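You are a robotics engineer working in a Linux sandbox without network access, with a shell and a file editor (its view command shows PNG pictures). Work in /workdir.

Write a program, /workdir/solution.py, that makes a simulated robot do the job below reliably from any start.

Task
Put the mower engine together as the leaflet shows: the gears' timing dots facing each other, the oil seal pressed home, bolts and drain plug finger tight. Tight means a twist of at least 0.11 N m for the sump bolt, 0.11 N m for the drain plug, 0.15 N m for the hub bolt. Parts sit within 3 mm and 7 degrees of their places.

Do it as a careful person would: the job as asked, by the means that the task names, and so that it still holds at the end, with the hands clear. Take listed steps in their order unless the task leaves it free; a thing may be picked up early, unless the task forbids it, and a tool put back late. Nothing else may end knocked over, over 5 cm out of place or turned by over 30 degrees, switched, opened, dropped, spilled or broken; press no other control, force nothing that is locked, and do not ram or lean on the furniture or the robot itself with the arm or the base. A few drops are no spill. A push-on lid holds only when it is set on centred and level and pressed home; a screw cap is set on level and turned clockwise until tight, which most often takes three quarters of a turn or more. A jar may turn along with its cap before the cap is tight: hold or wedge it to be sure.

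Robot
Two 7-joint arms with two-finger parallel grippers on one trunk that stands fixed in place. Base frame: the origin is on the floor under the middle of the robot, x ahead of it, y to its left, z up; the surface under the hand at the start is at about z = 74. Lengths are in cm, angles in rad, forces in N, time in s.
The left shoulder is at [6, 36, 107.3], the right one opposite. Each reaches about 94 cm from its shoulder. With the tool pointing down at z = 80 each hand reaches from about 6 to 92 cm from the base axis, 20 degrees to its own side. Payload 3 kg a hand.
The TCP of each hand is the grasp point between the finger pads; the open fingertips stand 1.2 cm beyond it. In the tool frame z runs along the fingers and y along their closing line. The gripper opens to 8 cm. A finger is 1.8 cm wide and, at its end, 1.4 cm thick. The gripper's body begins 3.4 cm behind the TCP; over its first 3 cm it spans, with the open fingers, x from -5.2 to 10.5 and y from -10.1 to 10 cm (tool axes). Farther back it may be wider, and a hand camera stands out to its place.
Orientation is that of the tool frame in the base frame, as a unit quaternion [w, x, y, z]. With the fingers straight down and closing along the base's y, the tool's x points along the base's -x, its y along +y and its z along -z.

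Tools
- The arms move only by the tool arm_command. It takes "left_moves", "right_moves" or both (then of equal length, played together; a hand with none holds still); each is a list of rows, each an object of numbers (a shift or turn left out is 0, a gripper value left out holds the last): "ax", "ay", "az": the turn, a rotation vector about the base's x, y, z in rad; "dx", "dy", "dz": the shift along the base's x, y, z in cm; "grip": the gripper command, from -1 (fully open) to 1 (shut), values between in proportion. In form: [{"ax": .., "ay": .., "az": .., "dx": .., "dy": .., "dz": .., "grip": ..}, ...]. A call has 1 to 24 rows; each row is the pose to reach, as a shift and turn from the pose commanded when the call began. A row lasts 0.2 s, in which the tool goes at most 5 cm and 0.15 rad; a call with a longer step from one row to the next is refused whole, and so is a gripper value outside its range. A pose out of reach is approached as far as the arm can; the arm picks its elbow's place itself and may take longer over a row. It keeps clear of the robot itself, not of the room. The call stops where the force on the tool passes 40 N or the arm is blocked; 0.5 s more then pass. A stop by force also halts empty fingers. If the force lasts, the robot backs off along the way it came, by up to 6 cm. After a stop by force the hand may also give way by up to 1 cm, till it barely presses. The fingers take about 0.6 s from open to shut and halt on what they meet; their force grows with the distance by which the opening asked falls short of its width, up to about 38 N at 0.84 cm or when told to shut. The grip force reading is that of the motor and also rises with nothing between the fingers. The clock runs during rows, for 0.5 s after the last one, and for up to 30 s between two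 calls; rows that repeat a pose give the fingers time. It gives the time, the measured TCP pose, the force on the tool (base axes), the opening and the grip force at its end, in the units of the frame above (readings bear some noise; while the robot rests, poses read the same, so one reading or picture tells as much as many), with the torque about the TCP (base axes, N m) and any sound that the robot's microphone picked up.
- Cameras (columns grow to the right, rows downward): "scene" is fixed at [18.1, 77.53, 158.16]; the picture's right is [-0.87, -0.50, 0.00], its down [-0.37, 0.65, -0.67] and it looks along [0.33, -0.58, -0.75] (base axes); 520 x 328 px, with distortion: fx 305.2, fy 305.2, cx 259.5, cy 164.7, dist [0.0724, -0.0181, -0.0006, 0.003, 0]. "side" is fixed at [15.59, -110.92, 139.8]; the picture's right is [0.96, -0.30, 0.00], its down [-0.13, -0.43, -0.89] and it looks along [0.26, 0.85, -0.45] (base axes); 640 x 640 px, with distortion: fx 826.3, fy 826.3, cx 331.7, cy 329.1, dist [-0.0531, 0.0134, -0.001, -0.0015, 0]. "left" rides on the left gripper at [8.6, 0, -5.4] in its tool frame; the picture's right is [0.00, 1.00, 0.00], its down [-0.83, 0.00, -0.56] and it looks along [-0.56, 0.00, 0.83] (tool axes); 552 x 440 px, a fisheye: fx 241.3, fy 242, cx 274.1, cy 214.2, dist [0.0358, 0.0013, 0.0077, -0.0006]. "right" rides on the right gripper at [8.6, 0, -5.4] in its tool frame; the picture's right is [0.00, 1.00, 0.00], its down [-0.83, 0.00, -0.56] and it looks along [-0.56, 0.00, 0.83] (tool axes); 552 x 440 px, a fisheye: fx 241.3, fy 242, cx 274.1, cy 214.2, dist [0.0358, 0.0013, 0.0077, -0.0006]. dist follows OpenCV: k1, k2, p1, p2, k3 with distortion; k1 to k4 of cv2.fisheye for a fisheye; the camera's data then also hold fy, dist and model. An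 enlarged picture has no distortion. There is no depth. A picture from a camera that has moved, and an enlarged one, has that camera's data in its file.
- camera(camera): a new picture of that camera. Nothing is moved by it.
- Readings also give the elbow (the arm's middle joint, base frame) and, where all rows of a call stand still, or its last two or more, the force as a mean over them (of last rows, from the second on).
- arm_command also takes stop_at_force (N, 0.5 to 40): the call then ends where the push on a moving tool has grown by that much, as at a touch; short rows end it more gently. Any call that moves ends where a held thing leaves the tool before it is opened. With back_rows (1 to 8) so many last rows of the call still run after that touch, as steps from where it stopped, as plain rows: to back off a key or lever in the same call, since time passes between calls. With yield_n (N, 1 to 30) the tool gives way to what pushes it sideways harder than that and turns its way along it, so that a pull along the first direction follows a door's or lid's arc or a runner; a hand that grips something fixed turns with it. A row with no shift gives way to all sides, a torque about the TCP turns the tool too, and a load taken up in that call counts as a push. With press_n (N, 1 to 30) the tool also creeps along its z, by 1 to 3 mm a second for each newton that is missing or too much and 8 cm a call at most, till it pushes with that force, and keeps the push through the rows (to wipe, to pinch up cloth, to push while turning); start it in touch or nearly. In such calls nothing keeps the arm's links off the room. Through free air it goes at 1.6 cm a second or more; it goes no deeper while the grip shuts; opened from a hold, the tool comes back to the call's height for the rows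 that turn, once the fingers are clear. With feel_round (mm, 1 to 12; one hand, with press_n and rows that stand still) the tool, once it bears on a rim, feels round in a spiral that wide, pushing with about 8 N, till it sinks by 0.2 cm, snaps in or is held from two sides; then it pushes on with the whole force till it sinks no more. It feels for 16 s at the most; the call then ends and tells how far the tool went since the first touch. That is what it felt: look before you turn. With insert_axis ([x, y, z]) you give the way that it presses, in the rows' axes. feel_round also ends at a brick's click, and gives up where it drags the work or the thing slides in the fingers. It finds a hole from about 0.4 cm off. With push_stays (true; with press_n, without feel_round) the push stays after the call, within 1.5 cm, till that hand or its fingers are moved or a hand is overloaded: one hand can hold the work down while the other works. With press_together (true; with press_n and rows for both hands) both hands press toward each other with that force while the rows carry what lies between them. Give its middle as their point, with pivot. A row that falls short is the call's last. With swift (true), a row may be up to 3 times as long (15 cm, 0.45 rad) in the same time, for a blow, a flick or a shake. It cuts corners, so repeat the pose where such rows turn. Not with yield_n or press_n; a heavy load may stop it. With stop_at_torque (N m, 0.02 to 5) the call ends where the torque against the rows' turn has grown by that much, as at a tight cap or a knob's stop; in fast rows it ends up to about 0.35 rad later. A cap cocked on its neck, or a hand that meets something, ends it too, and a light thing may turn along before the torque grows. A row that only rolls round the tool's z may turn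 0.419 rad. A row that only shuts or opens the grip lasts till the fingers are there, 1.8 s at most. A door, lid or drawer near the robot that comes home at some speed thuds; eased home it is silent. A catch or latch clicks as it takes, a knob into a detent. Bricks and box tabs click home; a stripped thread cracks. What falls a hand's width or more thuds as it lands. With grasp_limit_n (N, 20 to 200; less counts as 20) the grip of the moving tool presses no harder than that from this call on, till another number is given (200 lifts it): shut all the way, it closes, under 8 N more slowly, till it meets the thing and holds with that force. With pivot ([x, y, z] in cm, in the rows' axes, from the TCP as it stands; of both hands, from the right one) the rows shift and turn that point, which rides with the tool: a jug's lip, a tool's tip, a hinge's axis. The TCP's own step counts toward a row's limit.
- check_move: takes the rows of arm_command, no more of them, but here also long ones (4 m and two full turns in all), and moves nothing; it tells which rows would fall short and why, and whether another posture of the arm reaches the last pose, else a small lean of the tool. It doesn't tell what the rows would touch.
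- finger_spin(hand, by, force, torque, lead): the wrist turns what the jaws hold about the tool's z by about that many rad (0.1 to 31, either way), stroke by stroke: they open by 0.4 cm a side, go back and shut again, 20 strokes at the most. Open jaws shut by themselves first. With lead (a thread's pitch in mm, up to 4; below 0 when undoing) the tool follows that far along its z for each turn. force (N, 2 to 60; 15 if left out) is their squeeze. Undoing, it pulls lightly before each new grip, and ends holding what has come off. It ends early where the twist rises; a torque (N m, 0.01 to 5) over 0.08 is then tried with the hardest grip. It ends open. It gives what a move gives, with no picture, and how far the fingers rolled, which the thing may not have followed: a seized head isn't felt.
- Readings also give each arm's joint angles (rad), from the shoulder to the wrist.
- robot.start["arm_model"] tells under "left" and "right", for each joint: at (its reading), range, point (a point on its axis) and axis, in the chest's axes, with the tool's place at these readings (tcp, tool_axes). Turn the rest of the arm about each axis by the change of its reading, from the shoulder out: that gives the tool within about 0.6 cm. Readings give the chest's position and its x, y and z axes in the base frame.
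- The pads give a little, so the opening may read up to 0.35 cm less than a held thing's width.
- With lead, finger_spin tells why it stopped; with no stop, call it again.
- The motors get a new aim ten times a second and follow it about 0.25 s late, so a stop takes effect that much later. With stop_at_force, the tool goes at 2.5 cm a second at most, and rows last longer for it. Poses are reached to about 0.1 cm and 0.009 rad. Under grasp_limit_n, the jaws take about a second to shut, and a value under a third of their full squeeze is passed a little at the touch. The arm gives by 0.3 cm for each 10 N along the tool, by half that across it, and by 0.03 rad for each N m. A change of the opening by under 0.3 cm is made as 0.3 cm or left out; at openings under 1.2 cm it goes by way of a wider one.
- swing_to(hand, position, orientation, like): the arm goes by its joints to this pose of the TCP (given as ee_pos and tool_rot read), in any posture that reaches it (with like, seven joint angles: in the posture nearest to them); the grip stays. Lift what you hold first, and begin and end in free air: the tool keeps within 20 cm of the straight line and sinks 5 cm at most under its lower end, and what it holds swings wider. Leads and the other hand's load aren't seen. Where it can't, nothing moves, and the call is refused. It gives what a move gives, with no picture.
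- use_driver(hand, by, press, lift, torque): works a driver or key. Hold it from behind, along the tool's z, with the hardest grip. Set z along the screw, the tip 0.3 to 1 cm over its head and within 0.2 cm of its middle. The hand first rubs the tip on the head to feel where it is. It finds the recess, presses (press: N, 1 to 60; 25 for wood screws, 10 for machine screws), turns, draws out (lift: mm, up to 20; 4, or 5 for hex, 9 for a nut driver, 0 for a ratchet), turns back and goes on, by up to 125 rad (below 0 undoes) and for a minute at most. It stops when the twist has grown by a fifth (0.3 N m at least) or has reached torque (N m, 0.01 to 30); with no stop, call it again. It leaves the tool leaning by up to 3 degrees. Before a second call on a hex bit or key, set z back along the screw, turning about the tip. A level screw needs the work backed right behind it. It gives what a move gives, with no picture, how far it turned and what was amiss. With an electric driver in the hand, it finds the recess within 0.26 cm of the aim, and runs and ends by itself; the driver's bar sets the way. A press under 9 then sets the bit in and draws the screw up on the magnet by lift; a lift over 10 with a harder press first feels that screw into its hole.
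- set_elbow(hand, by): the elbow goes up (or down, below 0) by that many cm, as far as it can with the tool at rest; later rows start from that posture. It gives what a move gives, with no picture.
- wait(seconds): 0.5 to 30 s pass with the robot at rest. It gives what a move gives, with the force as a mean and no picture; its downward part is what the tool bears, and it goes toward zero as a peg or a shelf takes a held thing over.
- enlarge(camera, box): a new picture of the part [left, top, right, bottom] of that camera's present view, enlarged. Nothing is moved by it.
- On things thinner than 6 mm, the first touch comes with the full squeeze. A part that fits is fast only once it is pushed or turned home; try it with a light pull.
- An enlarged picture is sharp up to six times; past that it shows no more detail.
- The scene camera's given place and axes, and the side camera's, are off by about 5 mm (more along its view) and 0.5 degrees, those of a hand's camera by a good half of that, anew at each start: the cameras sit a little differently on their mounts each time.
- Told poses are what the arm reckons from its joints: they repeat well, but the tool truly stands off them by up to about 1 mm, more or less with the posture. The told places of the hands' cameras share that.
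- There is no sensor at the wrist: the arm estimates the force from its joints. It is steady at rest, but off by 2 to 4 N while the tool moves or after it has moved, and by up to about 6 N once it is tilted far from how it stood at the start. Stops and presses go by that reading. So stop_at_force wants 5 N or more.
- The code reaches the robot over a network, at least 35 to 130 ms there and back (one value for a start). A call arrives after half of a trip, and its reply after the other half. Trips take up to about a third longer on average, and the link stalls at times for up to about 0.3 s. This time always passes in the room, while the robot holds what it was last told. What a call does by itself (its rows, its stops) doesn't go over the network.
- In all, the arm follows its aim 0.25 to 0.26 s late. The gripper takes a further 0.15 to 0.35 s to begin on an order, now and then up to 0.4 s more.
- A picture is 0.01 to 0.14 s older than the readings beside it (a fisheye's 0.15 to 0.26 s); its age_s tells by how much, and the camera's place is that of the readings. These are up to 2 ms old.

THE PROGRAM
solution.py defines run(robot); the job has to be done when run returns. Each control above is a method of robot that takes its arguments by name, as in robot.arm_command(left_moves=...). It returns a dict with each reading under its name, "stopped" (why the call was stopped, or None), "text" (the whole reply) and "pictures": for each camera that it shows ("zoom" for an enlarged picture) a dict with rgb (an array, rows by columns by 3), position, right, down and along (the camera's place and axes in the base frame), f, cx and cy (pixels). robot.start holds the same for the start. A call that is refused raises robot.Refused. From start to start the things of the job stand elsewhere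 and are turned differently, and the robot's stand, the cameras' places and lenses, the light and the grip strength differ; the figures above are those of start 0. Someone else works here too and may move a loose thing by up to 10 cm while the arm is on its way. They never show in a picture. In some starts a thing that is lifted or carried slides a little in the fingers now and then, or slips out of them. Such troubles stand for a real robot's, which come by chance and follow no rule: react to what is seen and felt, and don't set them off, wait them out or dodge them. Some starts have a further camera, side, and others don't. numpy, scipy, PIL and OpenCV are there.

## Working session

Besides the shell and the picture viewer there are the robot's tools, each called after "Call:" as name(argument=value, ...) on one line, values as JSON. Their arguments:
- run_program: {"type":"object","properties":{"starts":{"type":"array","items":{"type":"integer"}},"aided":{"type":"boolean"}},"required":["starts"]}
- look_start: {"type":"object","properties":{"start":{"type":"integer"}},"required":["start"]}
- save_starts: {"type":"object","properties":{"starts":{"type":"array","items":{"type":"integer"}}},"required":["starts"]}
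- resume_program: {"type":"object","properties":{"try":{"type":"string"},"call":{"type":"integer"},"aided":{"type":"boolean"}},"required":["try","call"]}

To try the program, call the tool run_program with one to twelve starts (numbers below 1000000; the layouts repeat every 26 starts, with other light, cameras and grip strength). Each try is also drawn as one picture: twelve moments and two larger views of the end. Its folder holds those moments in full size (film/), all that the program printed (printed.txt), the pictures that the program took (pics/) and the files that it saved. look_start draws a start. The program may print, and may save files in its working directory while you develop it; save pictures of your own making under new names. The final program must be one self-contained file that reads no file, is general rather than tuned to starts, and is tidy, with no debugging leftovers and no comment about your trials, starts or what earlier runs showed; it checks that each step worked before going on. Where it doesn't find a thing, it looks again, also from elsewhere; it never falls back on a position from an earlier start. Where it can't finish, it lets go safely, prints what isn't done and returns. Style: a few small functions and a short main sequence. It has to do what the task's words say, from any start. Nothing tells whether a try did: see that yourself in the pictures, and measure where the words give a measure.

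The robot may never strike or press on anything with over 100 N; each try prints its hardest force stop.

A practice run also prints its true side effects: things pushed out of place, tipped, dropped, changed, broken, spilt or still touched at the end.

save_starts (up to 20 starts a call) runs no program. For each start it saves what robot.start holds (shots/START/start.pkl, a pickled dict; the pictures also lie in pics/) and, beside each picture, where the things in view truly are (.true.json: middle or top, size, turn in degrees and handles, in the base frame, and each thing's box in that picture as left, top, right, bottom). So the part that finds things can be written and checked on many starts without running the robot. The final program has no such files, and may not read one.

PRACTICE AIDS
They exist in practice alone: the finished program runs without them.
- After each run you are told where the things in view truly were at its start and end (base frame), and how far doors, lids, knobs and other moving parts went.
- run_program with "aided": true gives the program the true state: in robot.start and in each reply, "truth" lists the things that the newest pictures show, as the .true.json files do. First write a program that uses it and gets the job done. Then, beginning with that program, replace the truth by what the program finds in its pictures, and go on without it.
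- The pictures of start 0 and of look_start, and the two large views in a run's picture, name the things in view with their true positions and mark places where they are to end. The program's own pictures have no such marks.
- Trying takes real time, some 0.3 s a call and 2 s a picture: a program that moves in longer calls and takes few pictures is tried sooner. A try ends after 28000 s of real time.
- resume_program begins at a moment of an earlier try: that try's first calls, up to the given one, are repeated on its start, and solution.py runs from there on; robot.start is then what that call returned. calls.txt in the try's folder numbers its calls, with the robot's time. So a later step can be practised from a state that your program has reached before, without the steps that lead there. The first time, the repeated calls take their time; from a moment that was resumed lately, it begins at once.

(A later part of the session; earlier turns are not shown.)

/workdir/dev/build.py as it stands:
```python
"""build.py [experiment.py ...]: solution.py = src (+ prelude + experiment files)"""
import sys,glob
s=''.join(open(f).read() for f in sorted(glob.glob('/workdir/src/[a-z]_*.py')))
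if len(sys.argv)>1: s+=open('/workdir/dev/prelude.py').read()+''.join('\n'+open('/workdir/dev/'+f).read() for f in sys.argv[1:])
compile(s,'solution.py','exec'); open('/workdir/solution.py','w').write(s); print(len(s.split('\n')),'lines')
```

```bash
cd /workdir && diff -r src dev/src_061 | head -200
```

```text
diff -r src/e_planning.py dev/src_061/e_planning.py
189,198d188
< def ear_grasps(model, grasp):
<     """The grasp on each ear of a ring, closing along the band, wherever the pads cover the ear's widest part."""
<     rim, out = next(model.prisms[0].outlines(.3))
<     ears = [flat(x, y, 0, heading(out[norm(rim[:, :2] - (x, y), axis=1).argmin()]))
<             for ear in model.prisms[1:] for x, y, _ in ear.circles]
<     tools = np.array([flat(x, 0) @ grasp for x in np.linspace(-.6, .6, 13)])
<     covering = tools[pinched(tools, model.height / 2 * Z[None], -.38)[0][:, 0]]
<     return np.concatenate([ear @ side @ covering for ear in ears for side in spins(2)])
< 
< 
201,206c191,193
<     """Grasps of a part from its upper end; the gasket is taken by an ear where there is no room at its band."""
<     def family(tools, costs, width):
<         return Grasps(tools, costs + hand_crowding(own, tools, width + .9), width, width + .9)
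< 
<     fit, model, soft, own, families = FITS[kind], MODELS[kind], kind in SOFT, list(Thing(kind, np.eye(4)).blocks()), []
<     sides = band_grips(model) if soft else spins(12)[1::2] if kind in THREADED else spins(24)
---
>     """Grasps of a part from its upper end."""
>     fit, soft, own, families = FITS[kind], kind in SOFT, list(Thing(kind, np.eye(4)).blocks()), []
>     sides = band_grips(MODELS[kind]) if soft else spins(12)[1::2] if kind in THREADED else spins(24)
210,212c197,198
<         families.append(family(tools, 2 * abs(tilt) + 4 * short + sag, fit.width))
<     for tilt in np.radians(TILTS[5:]) if kind == 'gasket' else []:
<         families.append(family(ear_grasps(model, upright_grasp(fit.tips, tilt)), 14, 2 * model.prisms[1].circles[0, 2]))
---
>         costs = 2 * abs(tilt) + 4 * short + sag + hand_crowding(own, tools, fit.width + .9)
>         families.append(Grasps(tools, costs, fit.width, fit.width + .9))
384,385c370
<         opening = max(width, fit.width) + fit.play
<         skin = np.r_[hand_skin(round(width - .1, 2)), hand_skin(opening)]
---
>         skin = np.r_[hand_skin(round(width - .1, 2)), hand_skin(fit.width + fit.play)]
388c373
<         cost = hand_crowding(blocks, tools, opening, np.where(lifts > fit.drop, np.inf, .3 * lifts))
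---
>         cost = hand_crowding(blocks, tools, fit.width + fit.play, np.where(lifts > fit.drop, np.inf, .3 * lifts))
diff -r src/i_steps.py dev/src_061/i_steps.py
277c277
<     let_go(scene, plan.hand, seat, max(plan.width, fit.width) + fit.play)
---
>     let_go(scene, plan.hand, seat, fit.width + fit.play)
293,298c293,294
<     """The seal is home once it is heard to snap in, or is seen right down after the hardest push."""
<     hand = push(scene, seal, 2.65)
<     if not hand.snapped:
<         frame, share = gauge(scene, hand, seal, .6)
<         if share < .35 or frame[2, 3] - seal.place[2] > .06 + .02 * scene.setbacks:
<             raise Trouble('the seal does not go home')
---
>     if not push(scene, seal, 2.65).snapped:
>         raise Trouble('the seal does not snap in')
```

```bash
cd /workdir && cp -r src dev/src_062 && cp dev/src_061/e_planning.py src/e_planning.py && sed -i 's/let_go(scene, plan.hand, seat, max(plan.width, fit.width) + fit.play)/let_go(scene, plan.hand, seat, fit.width + fit.play)/' src/i_steps.py && diff -r src dev/src_061; python3 dev/build.py && diff solution.py dev/solution_061.py; python3 -c "import ast;ast.parse(open('solution.py').read())"; python3 -c "import solution" && wc -l solution.py; grep -n "def gauge" -A22 solution.py; grep -n "def push(" -A32 solution.py; grep -n "def press_seal" -A10 solution.py; pgrep -af python | head
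```

```text
diff -r src/i_steps.py dev/src_061/i_steps.py
293,298c293,294
<     """The seal is home once it is heard to snap in, or is seen right down after the hardest push."""
<     hand = push(scene, seal, 2.65)
<     if not hand.snapped:
<         frame, share = gauge(scene, hand, seal, .6)
<         if share < .35 or frame[2, 3] - seal.place[2] > .06 + .02 * scene.setbacks:
<             raise Trouble('the seal does not go home')
---
>     if not push(scene, seal, 2.65).snapped:
>         raise Trouble('the seal does not snap in')
2422 lines
2304,2309c2304,2305
<     """The seal is home once it is heard to snap in, or is seen right down after the hardest push."""
<     hand = push(scene, seal, 2.65)
<     if not hand.snapped:
<         frame, share = gauge(scene, hand, seal, .6)
<         if share < .35 or frame[2, 3] - seal.place[2] > .06 + .02 * scene.setbacks:
<             raise Trouble('the seal does not go home')
---
>     if not push(scene, seal, 2.65).snapped:
>         raise Trouble('the seal does not snap in')
2421 solution.py
2204:def gauge(scene, hand, thing, most=1.5):
2205-    """Look how a thing sits on the engine, up to most above its frame; returns its frame and the share that fits."""
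2206-    offset, views = sight_case(scene, hand, thing.middle + thing.model.height / 4 * Z)
2207-    views = [view.reddened() if thing.kind in SOFT else view for view in views[int(thing.model.radius < 3):]]
2208-    screens, expected, lean = scene.screens(thing), shifted(thing.frame, offset), .03 * (thing.model.radius > 5)
2209-    frames = [turned(frame, vector, expected[:3, 3]) for frame in thing.rolls(expected)
2210-              for vector in np.unique(lean * grid(range(-3, 4), range(-3, 4), [0]), axis=0)]
2211-    shifts = grid(*[(-.08, 0, .08)] * 2, np.arange(-.8 if thing.kind in THREADED else -.2, most, .1))
2212-    frame = likeliest(thing.model, views, frames, shifts, .1, screens, .01)
2213-    frame, share = refine(thing.model, views, frame, (.05, .05, .2, lean, lean, .1 * (not thing.round)), .15, screens)
2214-    return raised(pose(thing.place, frame[:3, :3]), frame[2, 3] - expected[2, 3]), share
2215-
2216-
2217-def excess(scene, hand, thing, most=1.5, allowed=math.inf):
2218-    """How far above its frame any part of a thing sits, which is noted; bad news is checked from another side."""
2219-    def above(frame):
2220-        return carry(frame - thing.frame, thing.model.skin(.8))[:, 2].max()
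2221-
2222-    (frame, share), least = gauge(scene, hand, thing, most), .6 if thing.kind == 'gasket' else .35
2223-    if share < least or above(frame) > allowed:
2224-        frame, share = max((frame, share - .1), gauge(scene, peek(scene, thing), thing, most), key=lambda fit: fit[1])
2225-    if share < least:
2226-        raise Trouble(f'the {thing.kind} is not seen in its place')
2248:def push(scene, thing, opening):
2249-    """Press on a thing from above; a seal harder and harder, till it snaps in. Returns the hand."""
2250-    hand = touch(scene, thing, opening, .4)
2251-    hand.press(15)
2252-    for extra in (0, .25, .5)[:1 + 2 * (thing.kind == 'seal')]:
2253-        if not hand.snapped:
2254-            hand.press(30)
2255-            hand.send(np.outer([.25, .5, .75, 1, 1, 1], [0, 0, -extra, 0, 0, 0]))
2256-    hand.press(2, 5)
2257-    return back_off(hand)
2258-
2259-
2260-def inspect(scene, hand, thing, most):
2261-    """See that a thing sits in the seat that its frame gives, the right way round; dowels and gasket get a push if need be."""
2262-    kind, seat = thing.kind, thing.frame
2263-    allowed = .6 if kind in FASTENERS else .8 if kind == 'gasket' else .25
2264-    above = excess(scene, hand, thing, most, .8 if kind == 'dowel' else allowed)
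2265-    if kind == 'dowel' and above > .05:
2266-        above += excess(scene, push(scene, thing, 0), thing, allowed=allowed - above)
2267-    if kind == 'gasket' and above > allowed:
2268-        for dowel in scene.fitted('dowel'):
2269-            hand = back_off(touch(scene, dowel, 1.4, .8))
2270-        thing.frame = seat
2271-        above = excess(scene, hand, thing, most, allowed)
2272-    if above > allowed:
2273-        raise Trouble(f'the {kind} sits {above:.1f} cm too high')
2274-    if kind in DOTS:
2275-        over_dot = carry(seat, 3 * np.array(DOTS[kind].place))
2276-        seen = (read_dot(scene, thing, [hand.look(thing.corners(.5))])
2277-                or read_dot(scene, thing, [vantage(scene, scene.hands, over_dot, thing.corners(1), (0, 15), 27)]))
2278-        if not seen or abs(rotation_between(seat, thing.frame)[2]) > .09:
2279-            raise Trouble(f'the dot on the {kind} does not face the other gear')
2280-    thing.frame, thing.seated = thing.frame if kind in THREADED else seat, True
2303:def press_seal(scene, seal):
2304-    """The seal is home once it is heard to snap in, or is seen right down after the hardest push."""
2305-    hand = push(scene, seal, 2.65)
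2306-    if not hand.snapped:
2307-        frame, share = gauge(scene, hand, seal, .6)
2308-        if share < .35 or frame[2, 3] - seal.place[2] > .06 + .02 * scene.setbacks:
2309-            raise Trouble('the seal does not go home')
2310-
2311-
2312-def reseat_dowel(scene, dowel):
2313-    """Push a dowel down again if it has come up through the cover."""
```

Call:
run_program(starts=[203,204,205,206,207,208])

```text
start 203: the program ran to its end; ended at 2750 s after 1281 calls; force stops 0; side effects: none; picture: runs/063_start203/film.png
truly, at the start (base frame, cm): crank gear middle [63.4, 43.8, 75.1], turned 87.0 degrees; camshaft middle [74.9, 41.7, 78.0], turned 165.0 degrees; governor gear middle [53.6, 35.1, 75.1], turned 162.0 degrees; governor spool middle [42.8, 35.3, 74.7], turned -162.0 degrees; oil strainer middle [58.2, -28.7, 75.5], turned 13.0 degrees; thrust washer middle [44.5, -3.5, 75.5], turned -90.0 degrees; dowel pin middle [45.7, 1.2, 75.2], turned -69.0 degrees; dowel pin middle [52.6, 4.9, 75.2], turned -22.0 degrees; sump gasket middle [66.1, -8.8, 75.3], turned -90.0 degrees; sump cover middle [47.3, 49.2, 76.6], turned 0.0 degrees; drive pulley middle [81.5, 62.5, 74.9], turned -89.0 degrees; drive hub middle [81.7, 52.1, 75.6], turned -162.0 degrees; oil seal middle [42.5, 29.7, 74.4], turned 98.0 degrees; sump bolt middle [42.6, 20.5, 74.6], turned -87.0 degrees; sump bolt middle [62.5, -23.4, 74.6], turned -100.0 degrees; sump bolt middle [54.9, 0.2, 74.7], turned -17.0 degrees
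truly, at the end (base frame, cm): crank gear middle [58.0, 17.8, 82.1], turned -90.0 degrees; camshaft middle [58.0, 23.2, 80.4], turned -89.0 degrees; governor gear middle [53.0, 21.9, 82.1], turned -116.0 degrees; governor spool middle [53.0, 21.9, 83.8], turned 32.0 degrees; oil strainer middle [52.6, 15.4, 81.3], turned -122.0 degrees; thrust washer middle [58.0, 17.8, 83.3], turned 55.0 degrees; dowel pin middle [57.1, 28.9, 82.0], turned -68.0 degrees; dowel pin middle [56.1, 11.5, 82.0], turned 99.0 degrees; sump gasket middle [56.4, 20.2, 82.1], turned -90.0 degrees; sump cover middle [56.4, 20.2, 84.8], turned -90.0 degrees; drive pulley middle [58.0, 17.8, 88.8], turned 151.0 degrees; drive hub middle [58.0, 17.8, 91.3], turned 168.0 degrees; oil seal middle [58.0, 17.8, 87.3], turned 131.0 degrees; sump bolt middle [62.5, 26.8, 83.6], turned 24.0 degrees; sump bolt middle [62.3, 13.0, 83.6], turned -59.0 degrees; sump bolt middle [51.7, 25.7, 83.6], turned 147.0 degrees
Done: the engine is together.

start 204: the program ran to its end; ended at 2650 s after 1259 calls; force stops 0; side effects: none; picture: runs/063_start204/film.png
truly, at the start (base frame, cm): crank gear middle [65.3, 41.8, 75.1], turned -55.0 degrees; camshaft middle [36.9, 15.8, 78.0], turned -88.0 degrees; governor gear middle [61.9, 23.1, 75.1], turned 94.0 degrees; governor spool middle [62.0, 16.3, 74.7], turned -36.0 degrees; oil strainer middle [67.4, 8.9, 75.5], turned 143.0 degrees; thrust washer middle [34.5, -13.5, 75.5], turned -90.0 degrees; dowel pin middle [52.5, -30.7, 75.2], turned 17.0 degrees; dowel pin middle [63.1, -4.2, 75.2], turned 100.0 degrees; sump gasket middle [56.1, -18.8, 75.3], turned -90.0 degrees; sump cover middle [44.0, 39.2, 76.6], turned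 -77.0 degrees; drive pulley middle [61.5, 59.5, 74.9], turned 27.0 degrees; drive hub middle [80.2, 37.8, 75.6], turned 176.0 degrees; oil seal middle [36.0, 4.2, 74.4], turned -75.0 degrees; sump bolt middle [38.4, -8.6, 74.6], turned -117.0 degrees; sump bolt middle [28.6, -3.1, 74.6], turned -152.0 degrees; sump bolt middle [53.8, -2.7, 74.9], turned -64.0 degrees
truly, at the end (base frame, cm): crank gear middle [48.0, 7.8, 82.1], turned -90.0 degrees; camshaft middle [48.0, 13.2, 80.4], turned -89.0 degrees; oil strainer middle [42.6, 5.4, 81.3], turned 8.0 degrees; thrust washer middle [47.9, 7.8, 83.3], turned 0.0 degrees; dowel pin middle [46.1, 1.5, 82.0], turned -165.0 degrees; dowel pin middle [47.1, 18.9, 82.0], turned -127.0 degrees; sump gasket middle [46.3, 10.2, 82.1], turned -90.0 degrees; sump cover middle [46.4, 10.2, 84.8], turned -90.0 degrees; drive pulley middle [48.0, 7.8, 88.8], turned -138.0 degrees; drive hub middle [48.0, 7.8, 91.3], turned -94.0 degrees; oil seal middle [48.0, 7.8, 87.3], turned 28.0 degrees; sump bolt middle [39.9, 2.9, 83.6], turned -145.0 degrees; sump bolt middle [52.5, 16.8, 83.6], turned 45.0 degrees; sump bolt middle [52.3, 3.0, 83.6], turned -53.0 degrees; sump bolt middle [41.7, 15.7, 83.6], turned 172.0 degrees; drain plug middle [45.0, 13.6, 85.8], turned -115.0 degrees
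Done: the engine is together.

start 205: the program ran to its end; ended at 3032 s after 1437 calls; force stops 1, the hardest at 40 N; side effects: none; picture: runs/063_start205/film.png
truly, at the start (base frame, cm): crank gear middle [36.6, 26.2, 75.1], turned 163.0 degrees; camshaft middle [66.1, 3.3, 78.0], turned -31.0 degrees; governor gear middle [63.0, 16.5, 75.1], turned -151.0 degrees; governor spool middle [52.7, 35.2, 74.7], turned 114.0 degrees; oil strainer middle [32.7, 16.5, 75.5], turned 61.0 degrees; thrust washer middle [34.5, -13.5, 75.5], turned -90.0 degrees; dowel pin middle [45.6, -3.2, 75.2], turned -154.0 degrees; dowel pin middle [33.4, -33.8, 75.2], turned -164.0 degrees; sump gasket middle [56.1, -18.8, 75.3], turned -90.0 degrees; sump cover middle [42.9, 51.1, 76.6], turned -13.0 degrees; drive pulley middle [66.1, 42.2, 74.9], turned 101.0 degrees; drive hub middle [61.5, 28.5, 75.6], turned -19.0 degrees; oil seal middle [68.3, -10.1, 74.4], turned -58.0 degrees; sump bolt middle [68.7, -7.5, 75.0], turned 128.0 degrees; sump bolt middle [42.3, -6.4, 74.6], turned -146.0 degrees; sump bolt middle [63.2, -6.2, 74.7], turned 16.0 degrees
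truly, at the end (base frame, cm): crank gear middle [48.0, 7.8, 82.1], turned -90.0 degrees; camshaft middle [48.0, 13.2, 80.4], turned -89.0 degrees; governor spool middle [43.0, 11.9, 83.8], turned -155.0 degrees; oil strainer middle [42.6, 5.4, 81.3], turned 61.0 degrees; thrust washer middle [48.0, 7.8, 83.3], turned 150.0 degrees; dowel pin middle [46.0, 1.5, 82.0], turned -140.0 degrees; dowel pin middle [47.1, 18.9, 82.0], turned -47.0 degrees; sump gasket middle [46.3, 10.2, 82.1], turned -90.0 degrees; sump cover middle [46.4, 10.2, 84.8], turned -90.0 degrees; drive pulley middle [48.0, 7.8, 88.8], turned 178.0 degrees; drive hub middle [48.0, 7.8, 91.3], turned 176.0 degrees; oil seal middle [48.0, 7.8, 87.3], turned 156.0 degrees; sump bolt middle [40.0, 2.9, 83.6], turned 134.0 degrees; sump bolt middle [41.7, 15.7, 83.6], turned -70.0 degrees; sump bolt middle [52.5, 16.8, 83.6], turned 27.0 degrees; sump bolt middle [52.3, 3.0, 83.6], turned -14.0 degrees
Trouble: the camshaft slipped out.
Trouble: the sump bolt slipped out.
Done: the engine is together.

start 206: the program ran to its end; ended at 2677 s after 1283 calls; force stops 0; side effects: none; picture: runs/063_start206/film.png
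truly, at the start (base frame, cm): crank gear middle [59.1, 26.2, 75.1], turned 166.0 degrees; camshaft middle [59.2, 5.8, 78.0], turned -15.0 degrees; governor gear middle [29.4, 23.4, 75.1], turned 78.0 degrees; governor spool middle [53.9, 53.6, 74.7], turned 75.0 degrees; oil strainer middle [27.6, -0.2, 75.5], turned 96.0 degrees; thrust washer middle [29.5, -18.5, 75.5], turned -90.0 degrees; dowel pin middle [47.9, -3.9, 75.8], turned -87.0 degrees; dowel pin middle [42.7, -44.2, 75.2], turned 53.0 degrees; sump gasket middle [50.7, -23.9, 75.3], turned -90.0 degrees; sump cover middle [36.2, 41.9, 76.6], turned -56.0 degrees; drive pulley middle [59.5, 42.8, 74.9], turned 56.0 degrees; drive hub middle [50.5, 21.4, 75.6], turned 19.0 degrees; oil seal middle [65.8, -7.1, 74.4], turned 22.0 degrees; sump bolt middle [62.5, -1.5, 74.6], turned 104.0 degrees; sump bolt middle [44.2, -38.8, 74.6], turned 168.0 degrees; sump bolt middle [30.4, -42.5, 74.6], turned -124.0 degrees
truly, at the end (base frame, cm): crank gear middle [43.0, 2.8, 82.1], turned -90.0 degrees; camshaft middle [43.0, 8.2, 80.4], turned -89.0 degrees; governor gear middle [38.0, 6.9, 82.1], turned -71.0 degrees; governor spool middle [38.0, 6.9, 83.8], turned -90.0 degrees; oil strainer middle [37.6, 0.4, 81.3], turned 82.0 degrees; thrust washer middle [43.0, 2.8, 83.3], turned 153.0 degrees; dowel pin middle [41.0, -3.5, 82.0], turned -101.0 degrees; dowel pin middle [42.1, 13.9, 82.0], turned 100.0 degrees; sump gasket middle [41.3, 5.2, 82.1], turned -90.0 degrees; sump cover middle [41.4, 5.2, 84.8], turned -90.0 degrees; drive pulley middle [43.0, 2.8, 88.8], turned 116.0 degrees; drive hub middle [43.0, 2.8, 91.3], turned -87.0 degrees; oil seal middle [43.0, 2.8, 87.3], turned 123.0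 degrees; sump bolt middle [47.5, 11.8, 83.6], turned -15.0 degrees; sump bolt middle [47.3, -2.0, 83.6], turned -63.0 degrees; sump bolt middle [36.7, 10.7, 83.6], turned 72.0 degrees
Done: the engine is together.

start 207: the program ran to its end; ended at 3830 s after 1842 calls; force stops 2, the hardest at 68 N; side effects: none; picture: runs/063_start207/film.png
truly, at the start (base frame, cm): crank gear middle [81.2, 39.7, 75.1], turned 80.0 degrees; camshaft middle [81.0, 20.2, 78.0], turned 71.0 degrees; governor gear middle [70.7, 11.0, 75.1], turned 63.0 degrees; governor spool middle [72.9, 4.2, 74.7], turned 93.0 degrees; oil strainer middle [49.1, -4.6, 75.5], turned -51.0 degrees; thrust washer middle [49.5, -33.5, 75.5], turned -90.0 degrees; dowel pin middle [60.1, -23.8, 75.2], turned -152.0 degrees; dowel pin middle [68.4, -23.0, 75.2], turned -36.0 degrees; sump gasket middle [71.1, -38.8, 75.3], turned -90.0 degrees; sump cover middle [51.2, 20.9, 76.6], turned -73.0 degrees; drive pulley middle [67.4, 30.0, 74.9], turned -3.0 degrees; drive hub middle [68.7, 19.9, 75.6], turned 40.0 degrees; oil seal middle [48.5, 3.7, 74.4], turned -141.0 degrees; sump bolt middle [73.4, -20.3, 74.6], turned -13.0 degrees; sump bolt middle [57.5, -30.2, 74.6], turned -141.0 degrees; sump bolt middle [60.9, -40.5, 74.6], turned -35.0 degrees
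truly, at the end (base frame, cm): crank gear middle [63.0, -12.2, 82.1], turned -90.0 degrees; camshaft middle [63.0, -6.8, 80.4], turned -90.0 degrees; governor gear middle [58.0, -8.1, 82.1], turned 42.0 degrees; oil strainer middle [57.6, -14.6, 81.3], turned -21.0 degrees; thrust washer middle [63.0, -12.2, 83.3], turned -15.0 degrees; dowel pin middle [61.0, -18.5, 82.0], turned 177.0 degrees; dowel pin middle [62.1, -1.1, 82.0], turned -87.0 degrees; sump gasket middle [61.4, -9.8, 82.1], turned -90.0 degrees; sump cover middle [61.4, -9.8, 84.8], turned -90.0 degrees; drive pulley middle [63.0, -12.2, 88.8], turned -32.0 degrees; drive hub middle [63.0, -12.2, 91.3], turned 40.0 degrees; oil seal middle [63.0, -12.2, 87.3], turned 149.0 degrees; sump bolt middle [55.0, -17.1, 83.6], turned -140.0 degrees; sump bolt middle [67.5, -3.2, 83.6], turned 39.0 degrees; sump bolt middle [56.7, -4.3, 83.6], turned 114.0 degrees; sump bolt middle [67.3, -17.0, 83.6], turned -83.0 degrees
Trouble: the hand met something on its way down.
Trouble: the fingers missed the dowel.
Trouble: the dowel slipped out.
Trouble: the sump bolt slipped out.
Trouble: the hub bolt is not where it was put.
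Done: the engine is together.

start 208: the program ran to its end; ended at 2606 s after 1221 calls; force stops 0; side effects: none; picture: runs/063_start208/film.png
truly, at the start (base frame, cm): crank gear middle [74.5, 35.2, 75.1], turned -44.0 degrees; camshaft middle [45.2, 25.8, 78.0], turned 4.0 degrees; governor gear middle [70.9, 15.3, 75.1], turned 104.0 degrees; governor spool middle [64.6, 13.4, 74.7], turned 79.0 degrees; oil strainer middle [42.7, -25.3, 75.5], turned -86.0 degrees; thrust washer middle [39.5, -18.5, 75.5], turned -90.0 degrees; dowel pin middle [75.2, -19.2, 75.2], turned -74.0 degrees; dowel pin middle [38.4, -10.7, 75.2], turned 82.0 degrees; sump gasket middle [61.1, -23.8, 75.3], turned -90.0 degrees; sump cover middle [46.2, 45.4, 76.6], turned -100.0 degrees; drive pulley middle [73.2, 25.1, 74.9], turned 44.0 degrees; drive hub middle [55.8, 26.8, 75.6], turned -152.0 degrees; oil seal middle [70.3, -2.4, 74.4], turned -92.0 degrees; sump bolt middle [35.9, -24.1, 74.6], turned -108.0 degrees; sump bolt middle [35.1, -35.5, 74.6], turned -31.0 degrees; sump bolt middle [40.7, -7.6, 74.7], turned 27.0 degrees
truly, at the end (base frame, cm): crank gear middle [53.0, 2.8, 82.1], turned -90.0 degrees; camshaft middle [53.0, 8.2, 80.4], turned -89.0 degrees; governor gear middle [48.0, 6.9, 82.1], turned -71.0 degrees; governor spool middle [47.9, 6.9, 83.8], turned -161.0 degrees; oil strainer middle [47.6, 0.5, 81.3], turned -41.0 degrees; thrust washer middle [53.0, 2.8, 83.3], turned 0.0 degrees; dowel pin middle [51.1, -3.5, 82.0], turned 97.0 degrees; dowel pin middle [52.1, 13.9, 82.0], turned -8.0 degrees; sump gasket middle [51.4, 5.2, 82.1], turned -90.0 degrees; sump cover middle [51.4, 5.2, 84.8], turned -90.0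 degrees; drive pulley middle [53.0, 2.8, 88.8], turned -1.0 degrees; drive hub middle [53.0, 2.8, 91.3], turned -166.0 degrees; oil seal middle [53.0, 2.8, 87.3], turned -14.0 degrees; sump bolt middle [57.3, -2.0, 83.6], turned -30.0 degrees; sump bolt middle [46.7, 10.7, 83.6], turned 127.0 degrees; sump bolt middle [45.0, -2.1, 83.6], turned 86.0 degrees
Done: the engine is together.
```

```bash
cd /workdir && ls runs | tail -12 && ls runs/063_start207 runs/063_start207/film && md5sum solution.py && python3 dev/build.py && md5sum solution.py && for s in 203 204 205 206 207 208; do echo == $s; cat runs/063_start$s/printed.txt; done
```

```text
061_start198
061_start199
061_start200
061_start201
061_start202
062_start64
063_start203
063_start204
063_start205
063_start206
063_start207
063_start208
runs/063_start207:
calls.txt
film
film.png
pics
printed.txt
solution.py

runs/063_start207/film:
00_0s.png
01_73s.png
02_179s.png
03_355s.png
04_549s.png
05_988s.png
06_1215s.png
07_1673s.png
08_2060s.png
09_2812s.png
10_3286s.png
11_3830s.png
44091ea2e0ccb813153d36f3177e91d8  solution.py
2422 lines
44091ea2e0ccb813153d36f3177e91d8  solution.py
== 203
Done: the engine is together.
== 204
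Done: the engine is together.
== 205
Trouble: the camshaft slipped out.
Trouble: the sump bolt slipped out.
Done: the engine is together.
== 206
Done: the engine is together.
== 207
Trouble: the hand met something on its way down.
Trouble: the fingers missed the dowel.
Trouble: the dowel slipped out.
Trouble: the sump bolt slipped out.
Trouble: the hub bolt is not where it was put.
Done: the engine is together.
== 208
Done: the engine is together.
```

View /workdir/runs/063_start207/film.png

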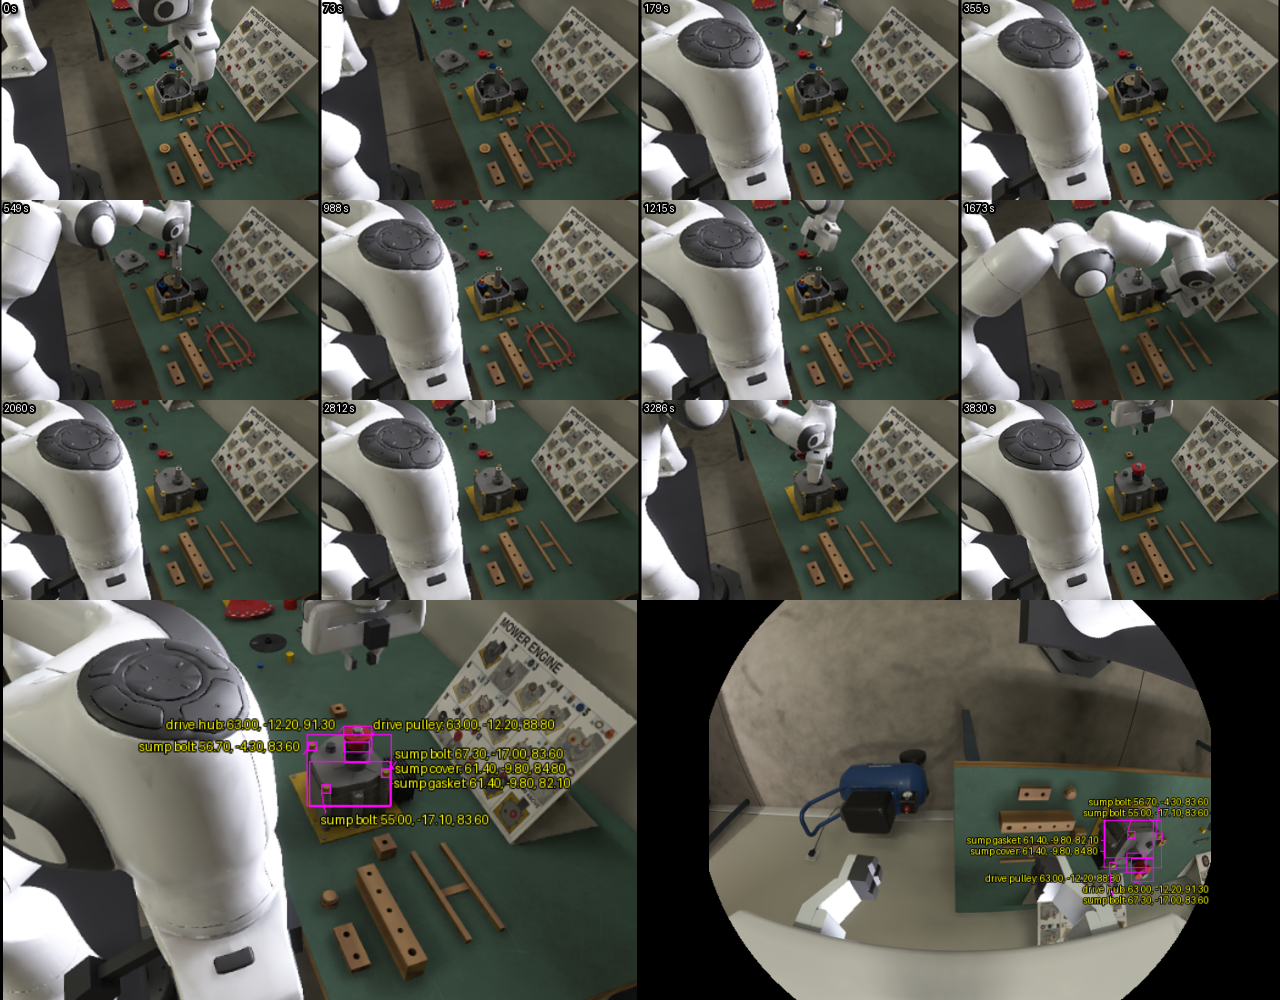

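```bash
cd /workdir && cat dev/pk.py | head -40; for s in 203 207; do ls runs/063_start$s/pics | grep png | tail -12 | tr '\n' ' '; echo; tail -45 runs/063_start$s/calls.txt | cut -c1-200; done
```

```text
"""pk.py RUN list|N N N ...: list the pictures of a run with their calls, or show some"""
import sys,glob,json,cv2,numpy as np
d='/workdir/runs/'+sys.argv[1]
calls=[l.split() for l in open(d+'/calls.txt')]
shots=[c for c in calls if c[3] in('camera','enlarge')]
files=sorted((f for f in glob.glob(d+'/pics/*.png') if not f.split('/')[-1].startswith('000_')),key=lambda f:int(f.split('/')[-1].split('_')[0]))
if sys.argv[2]=='list':
    for k,(f,c) in enumerate(zip(files,shots)):
        if int(sys.argv[3])<=k<=int(sys.argv[4]):
            j=json.load(open(f[:-3]+'json')); p,a=np.array(j['position']),np.array(j['along'])
            print(k,'c'+c[0],'t'+c[1],'eye',np.round(p).astype(int).tolist(),'at',np.round(p+a*(76-p[2])/a[2])[:2].astype(int).tolist())
else:
    ims=[]
    for k in map(int,sys.argv[2:]):
        im=cv2.resize(cv2.imread(files[k]),(420,420)); cv2.putText(im,f'{k} c{shots[k][0]} t{shots[k][1]}',(3,16),0,.55,(0,255,255),2); ims.append(im)
    while len(ims)%3: ims.append(0*ims[0])
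    cv2.imwrite('/tmp/m.png',np.vstack([np.hstack(ims[i:i+3]) for i in range(0,len(ims),3)])); print(len(files),len(shots))
917_zoom.png 938_left.png 939_zoom.png 959_left.png 960_zoom.png 983_left.png 984_zoom.png 988_left.png 989_zoom.png 993_left.png 994_zoom.png 999_zoom.png 
1237 2658.6 s arm_command
1238 2660.4 s arm_command
1239 2661.8 s arm_command
1240 2663.4 s arm_command
1241 2663.5 s camera
1242 2663.8 s enlarge
1243 2666.1 s arm_command
1244 2669.3 s arm_command
1245 2671.1 s arm_command
1246 2674.9 s arm_command
1247 2677.4 s arm_command
1248 2681.8 s arm_command
1249 2683.6 s arm_command
1250 2687.0 s arm_command
1251 2688.8 s arm_command
1252 2692.2 s arm_command
1253 2694.0 s arm_command
1254 2697.5 s arm_command
1255 2700.0 s arm_command
1256 2703.8 s arm_command
1257 2705.6 s arm_command
1258 2709.1 s arm_command
1259 2711.8 s arm_command
1260 2713.8 s arm_command
1261 2715.4 s arm_command
1262 2715.5 s camera
1263 2715.6 s enlarge
1264 2717.7 s arm_command
1265 2720.7 s arm_command
1266 2723.4 s arm_command
1267 2727.0 s arm_command
1268 2729.2 s arm_command
1269 2732.6 s arm_command
1270 2733.4 s arm_command
1271 2736.2 s arm_command
1272 2737.4 s arm_command
1273 2739.4 s arm_command
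1274 2740.3 s arm_command
1275 2743.6 s arm_command
1276 2745.0 s arm_command
1277 2746.0 s arm_command
1278 2747.6 s arm_command
1279 2747.7 s camera
1280 2747.8 s enlarge
1281 2750.1 s arm_command
968_zoom.png 973_zoom.png 974_right.png 975_zoom.png 980_zoom.png 981_right.png 982_zoom.png 987_zoom.png 988_right.png 989_zoom.png 995_right.png 996_zoom.png 
1797 3740.5 s arm_command
1798 3744.7 s arm_command
1799 3746.5 s arm_command
1800 3750.3 s arm_command
1801 3752.1 s arm_command
1802 3755.8 s arm_command
1803 3757.6 s arm_command
1804 3761.6 s arm_command
1805 3763.3 s arm_command
1806 3766.9 s arm_command
1807 3767.8 s arm_command
1808 3770.8 s arm_command
1809 3772.2 s arm_command
1810 3774.7 s arm_command
1811 3776.1 s arm_command
1812 3778.6 s arm_command
1813 3780.0 s arm_command
1814 3780.9 s arm_command
1815 3782.5 s arm_command
1816 3782.5 s camera
1817 3782.6 s enlarge
1818 3784.6 s arm_command
1819 3786.9 s arm_command
1820 3788.7 s arm_command
1821 3792.2 s arm_command
1822 3794.0 s arm_command
1823 3797.9 s arm_command
1824 3800.9 s arm_command
1825 3804.8 s arm_command
1826 3805.7 s arm_command
1827 3808.9 s arm_command
1828 3810.2 s arm_command
1829 3812.8 s arm_command
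1830 3814.1 s arm_command
1831 3816.1 s arm_command
1832 3817.1 s arm_command
1833 3820.2 s arm_command
1834 3821.6 s arm_command
1835 3824.2 s arm_command
1836 3825.3 s arm_command
1837 3826.2 s arm_command
1838 3827.8 s arm_command
1839 3827.8 s camera
1840 3828.0 s enlarge
1841 3830.2 s arm_command
```

```bash
cd /workdir && cat > dev/ends.py <<'EOF'
import sys,glob,cv2,numpy as np
ims=[]
for r in sys.argv[1:]:
    fs=sorted(glob.glob(f'/workdir/runs/{r}/pics/*.png'),key=lambda f:int(f.split('/')[-1].split('_')[0]))
    wide=cv2.imread(fs[-2]); h,w=wide.shape[:2]
    for im in (wide[20:h-60,(w-h+80)//2:(w+h-80)//2],cv2.imread(fs[-1])):
        im=cv2.resize(im,(440,440),interpolation=cv2.INTER_CUBIC); cv2.putText(im,r,(3,16),0,.55,(0,255,255),2); ims.append(im)
while len(ims)%4: ims.append(0*ims[0])
cv2.imwrite('/tmp/ends.png',np.vstack([np.hstack(ims[i:i+4]) for i in range(0,len(ims),4)]))
EOF
python3 dev/ends.py 063_start20{3,4,5,6,7,8}
```

```text
(no output)
```

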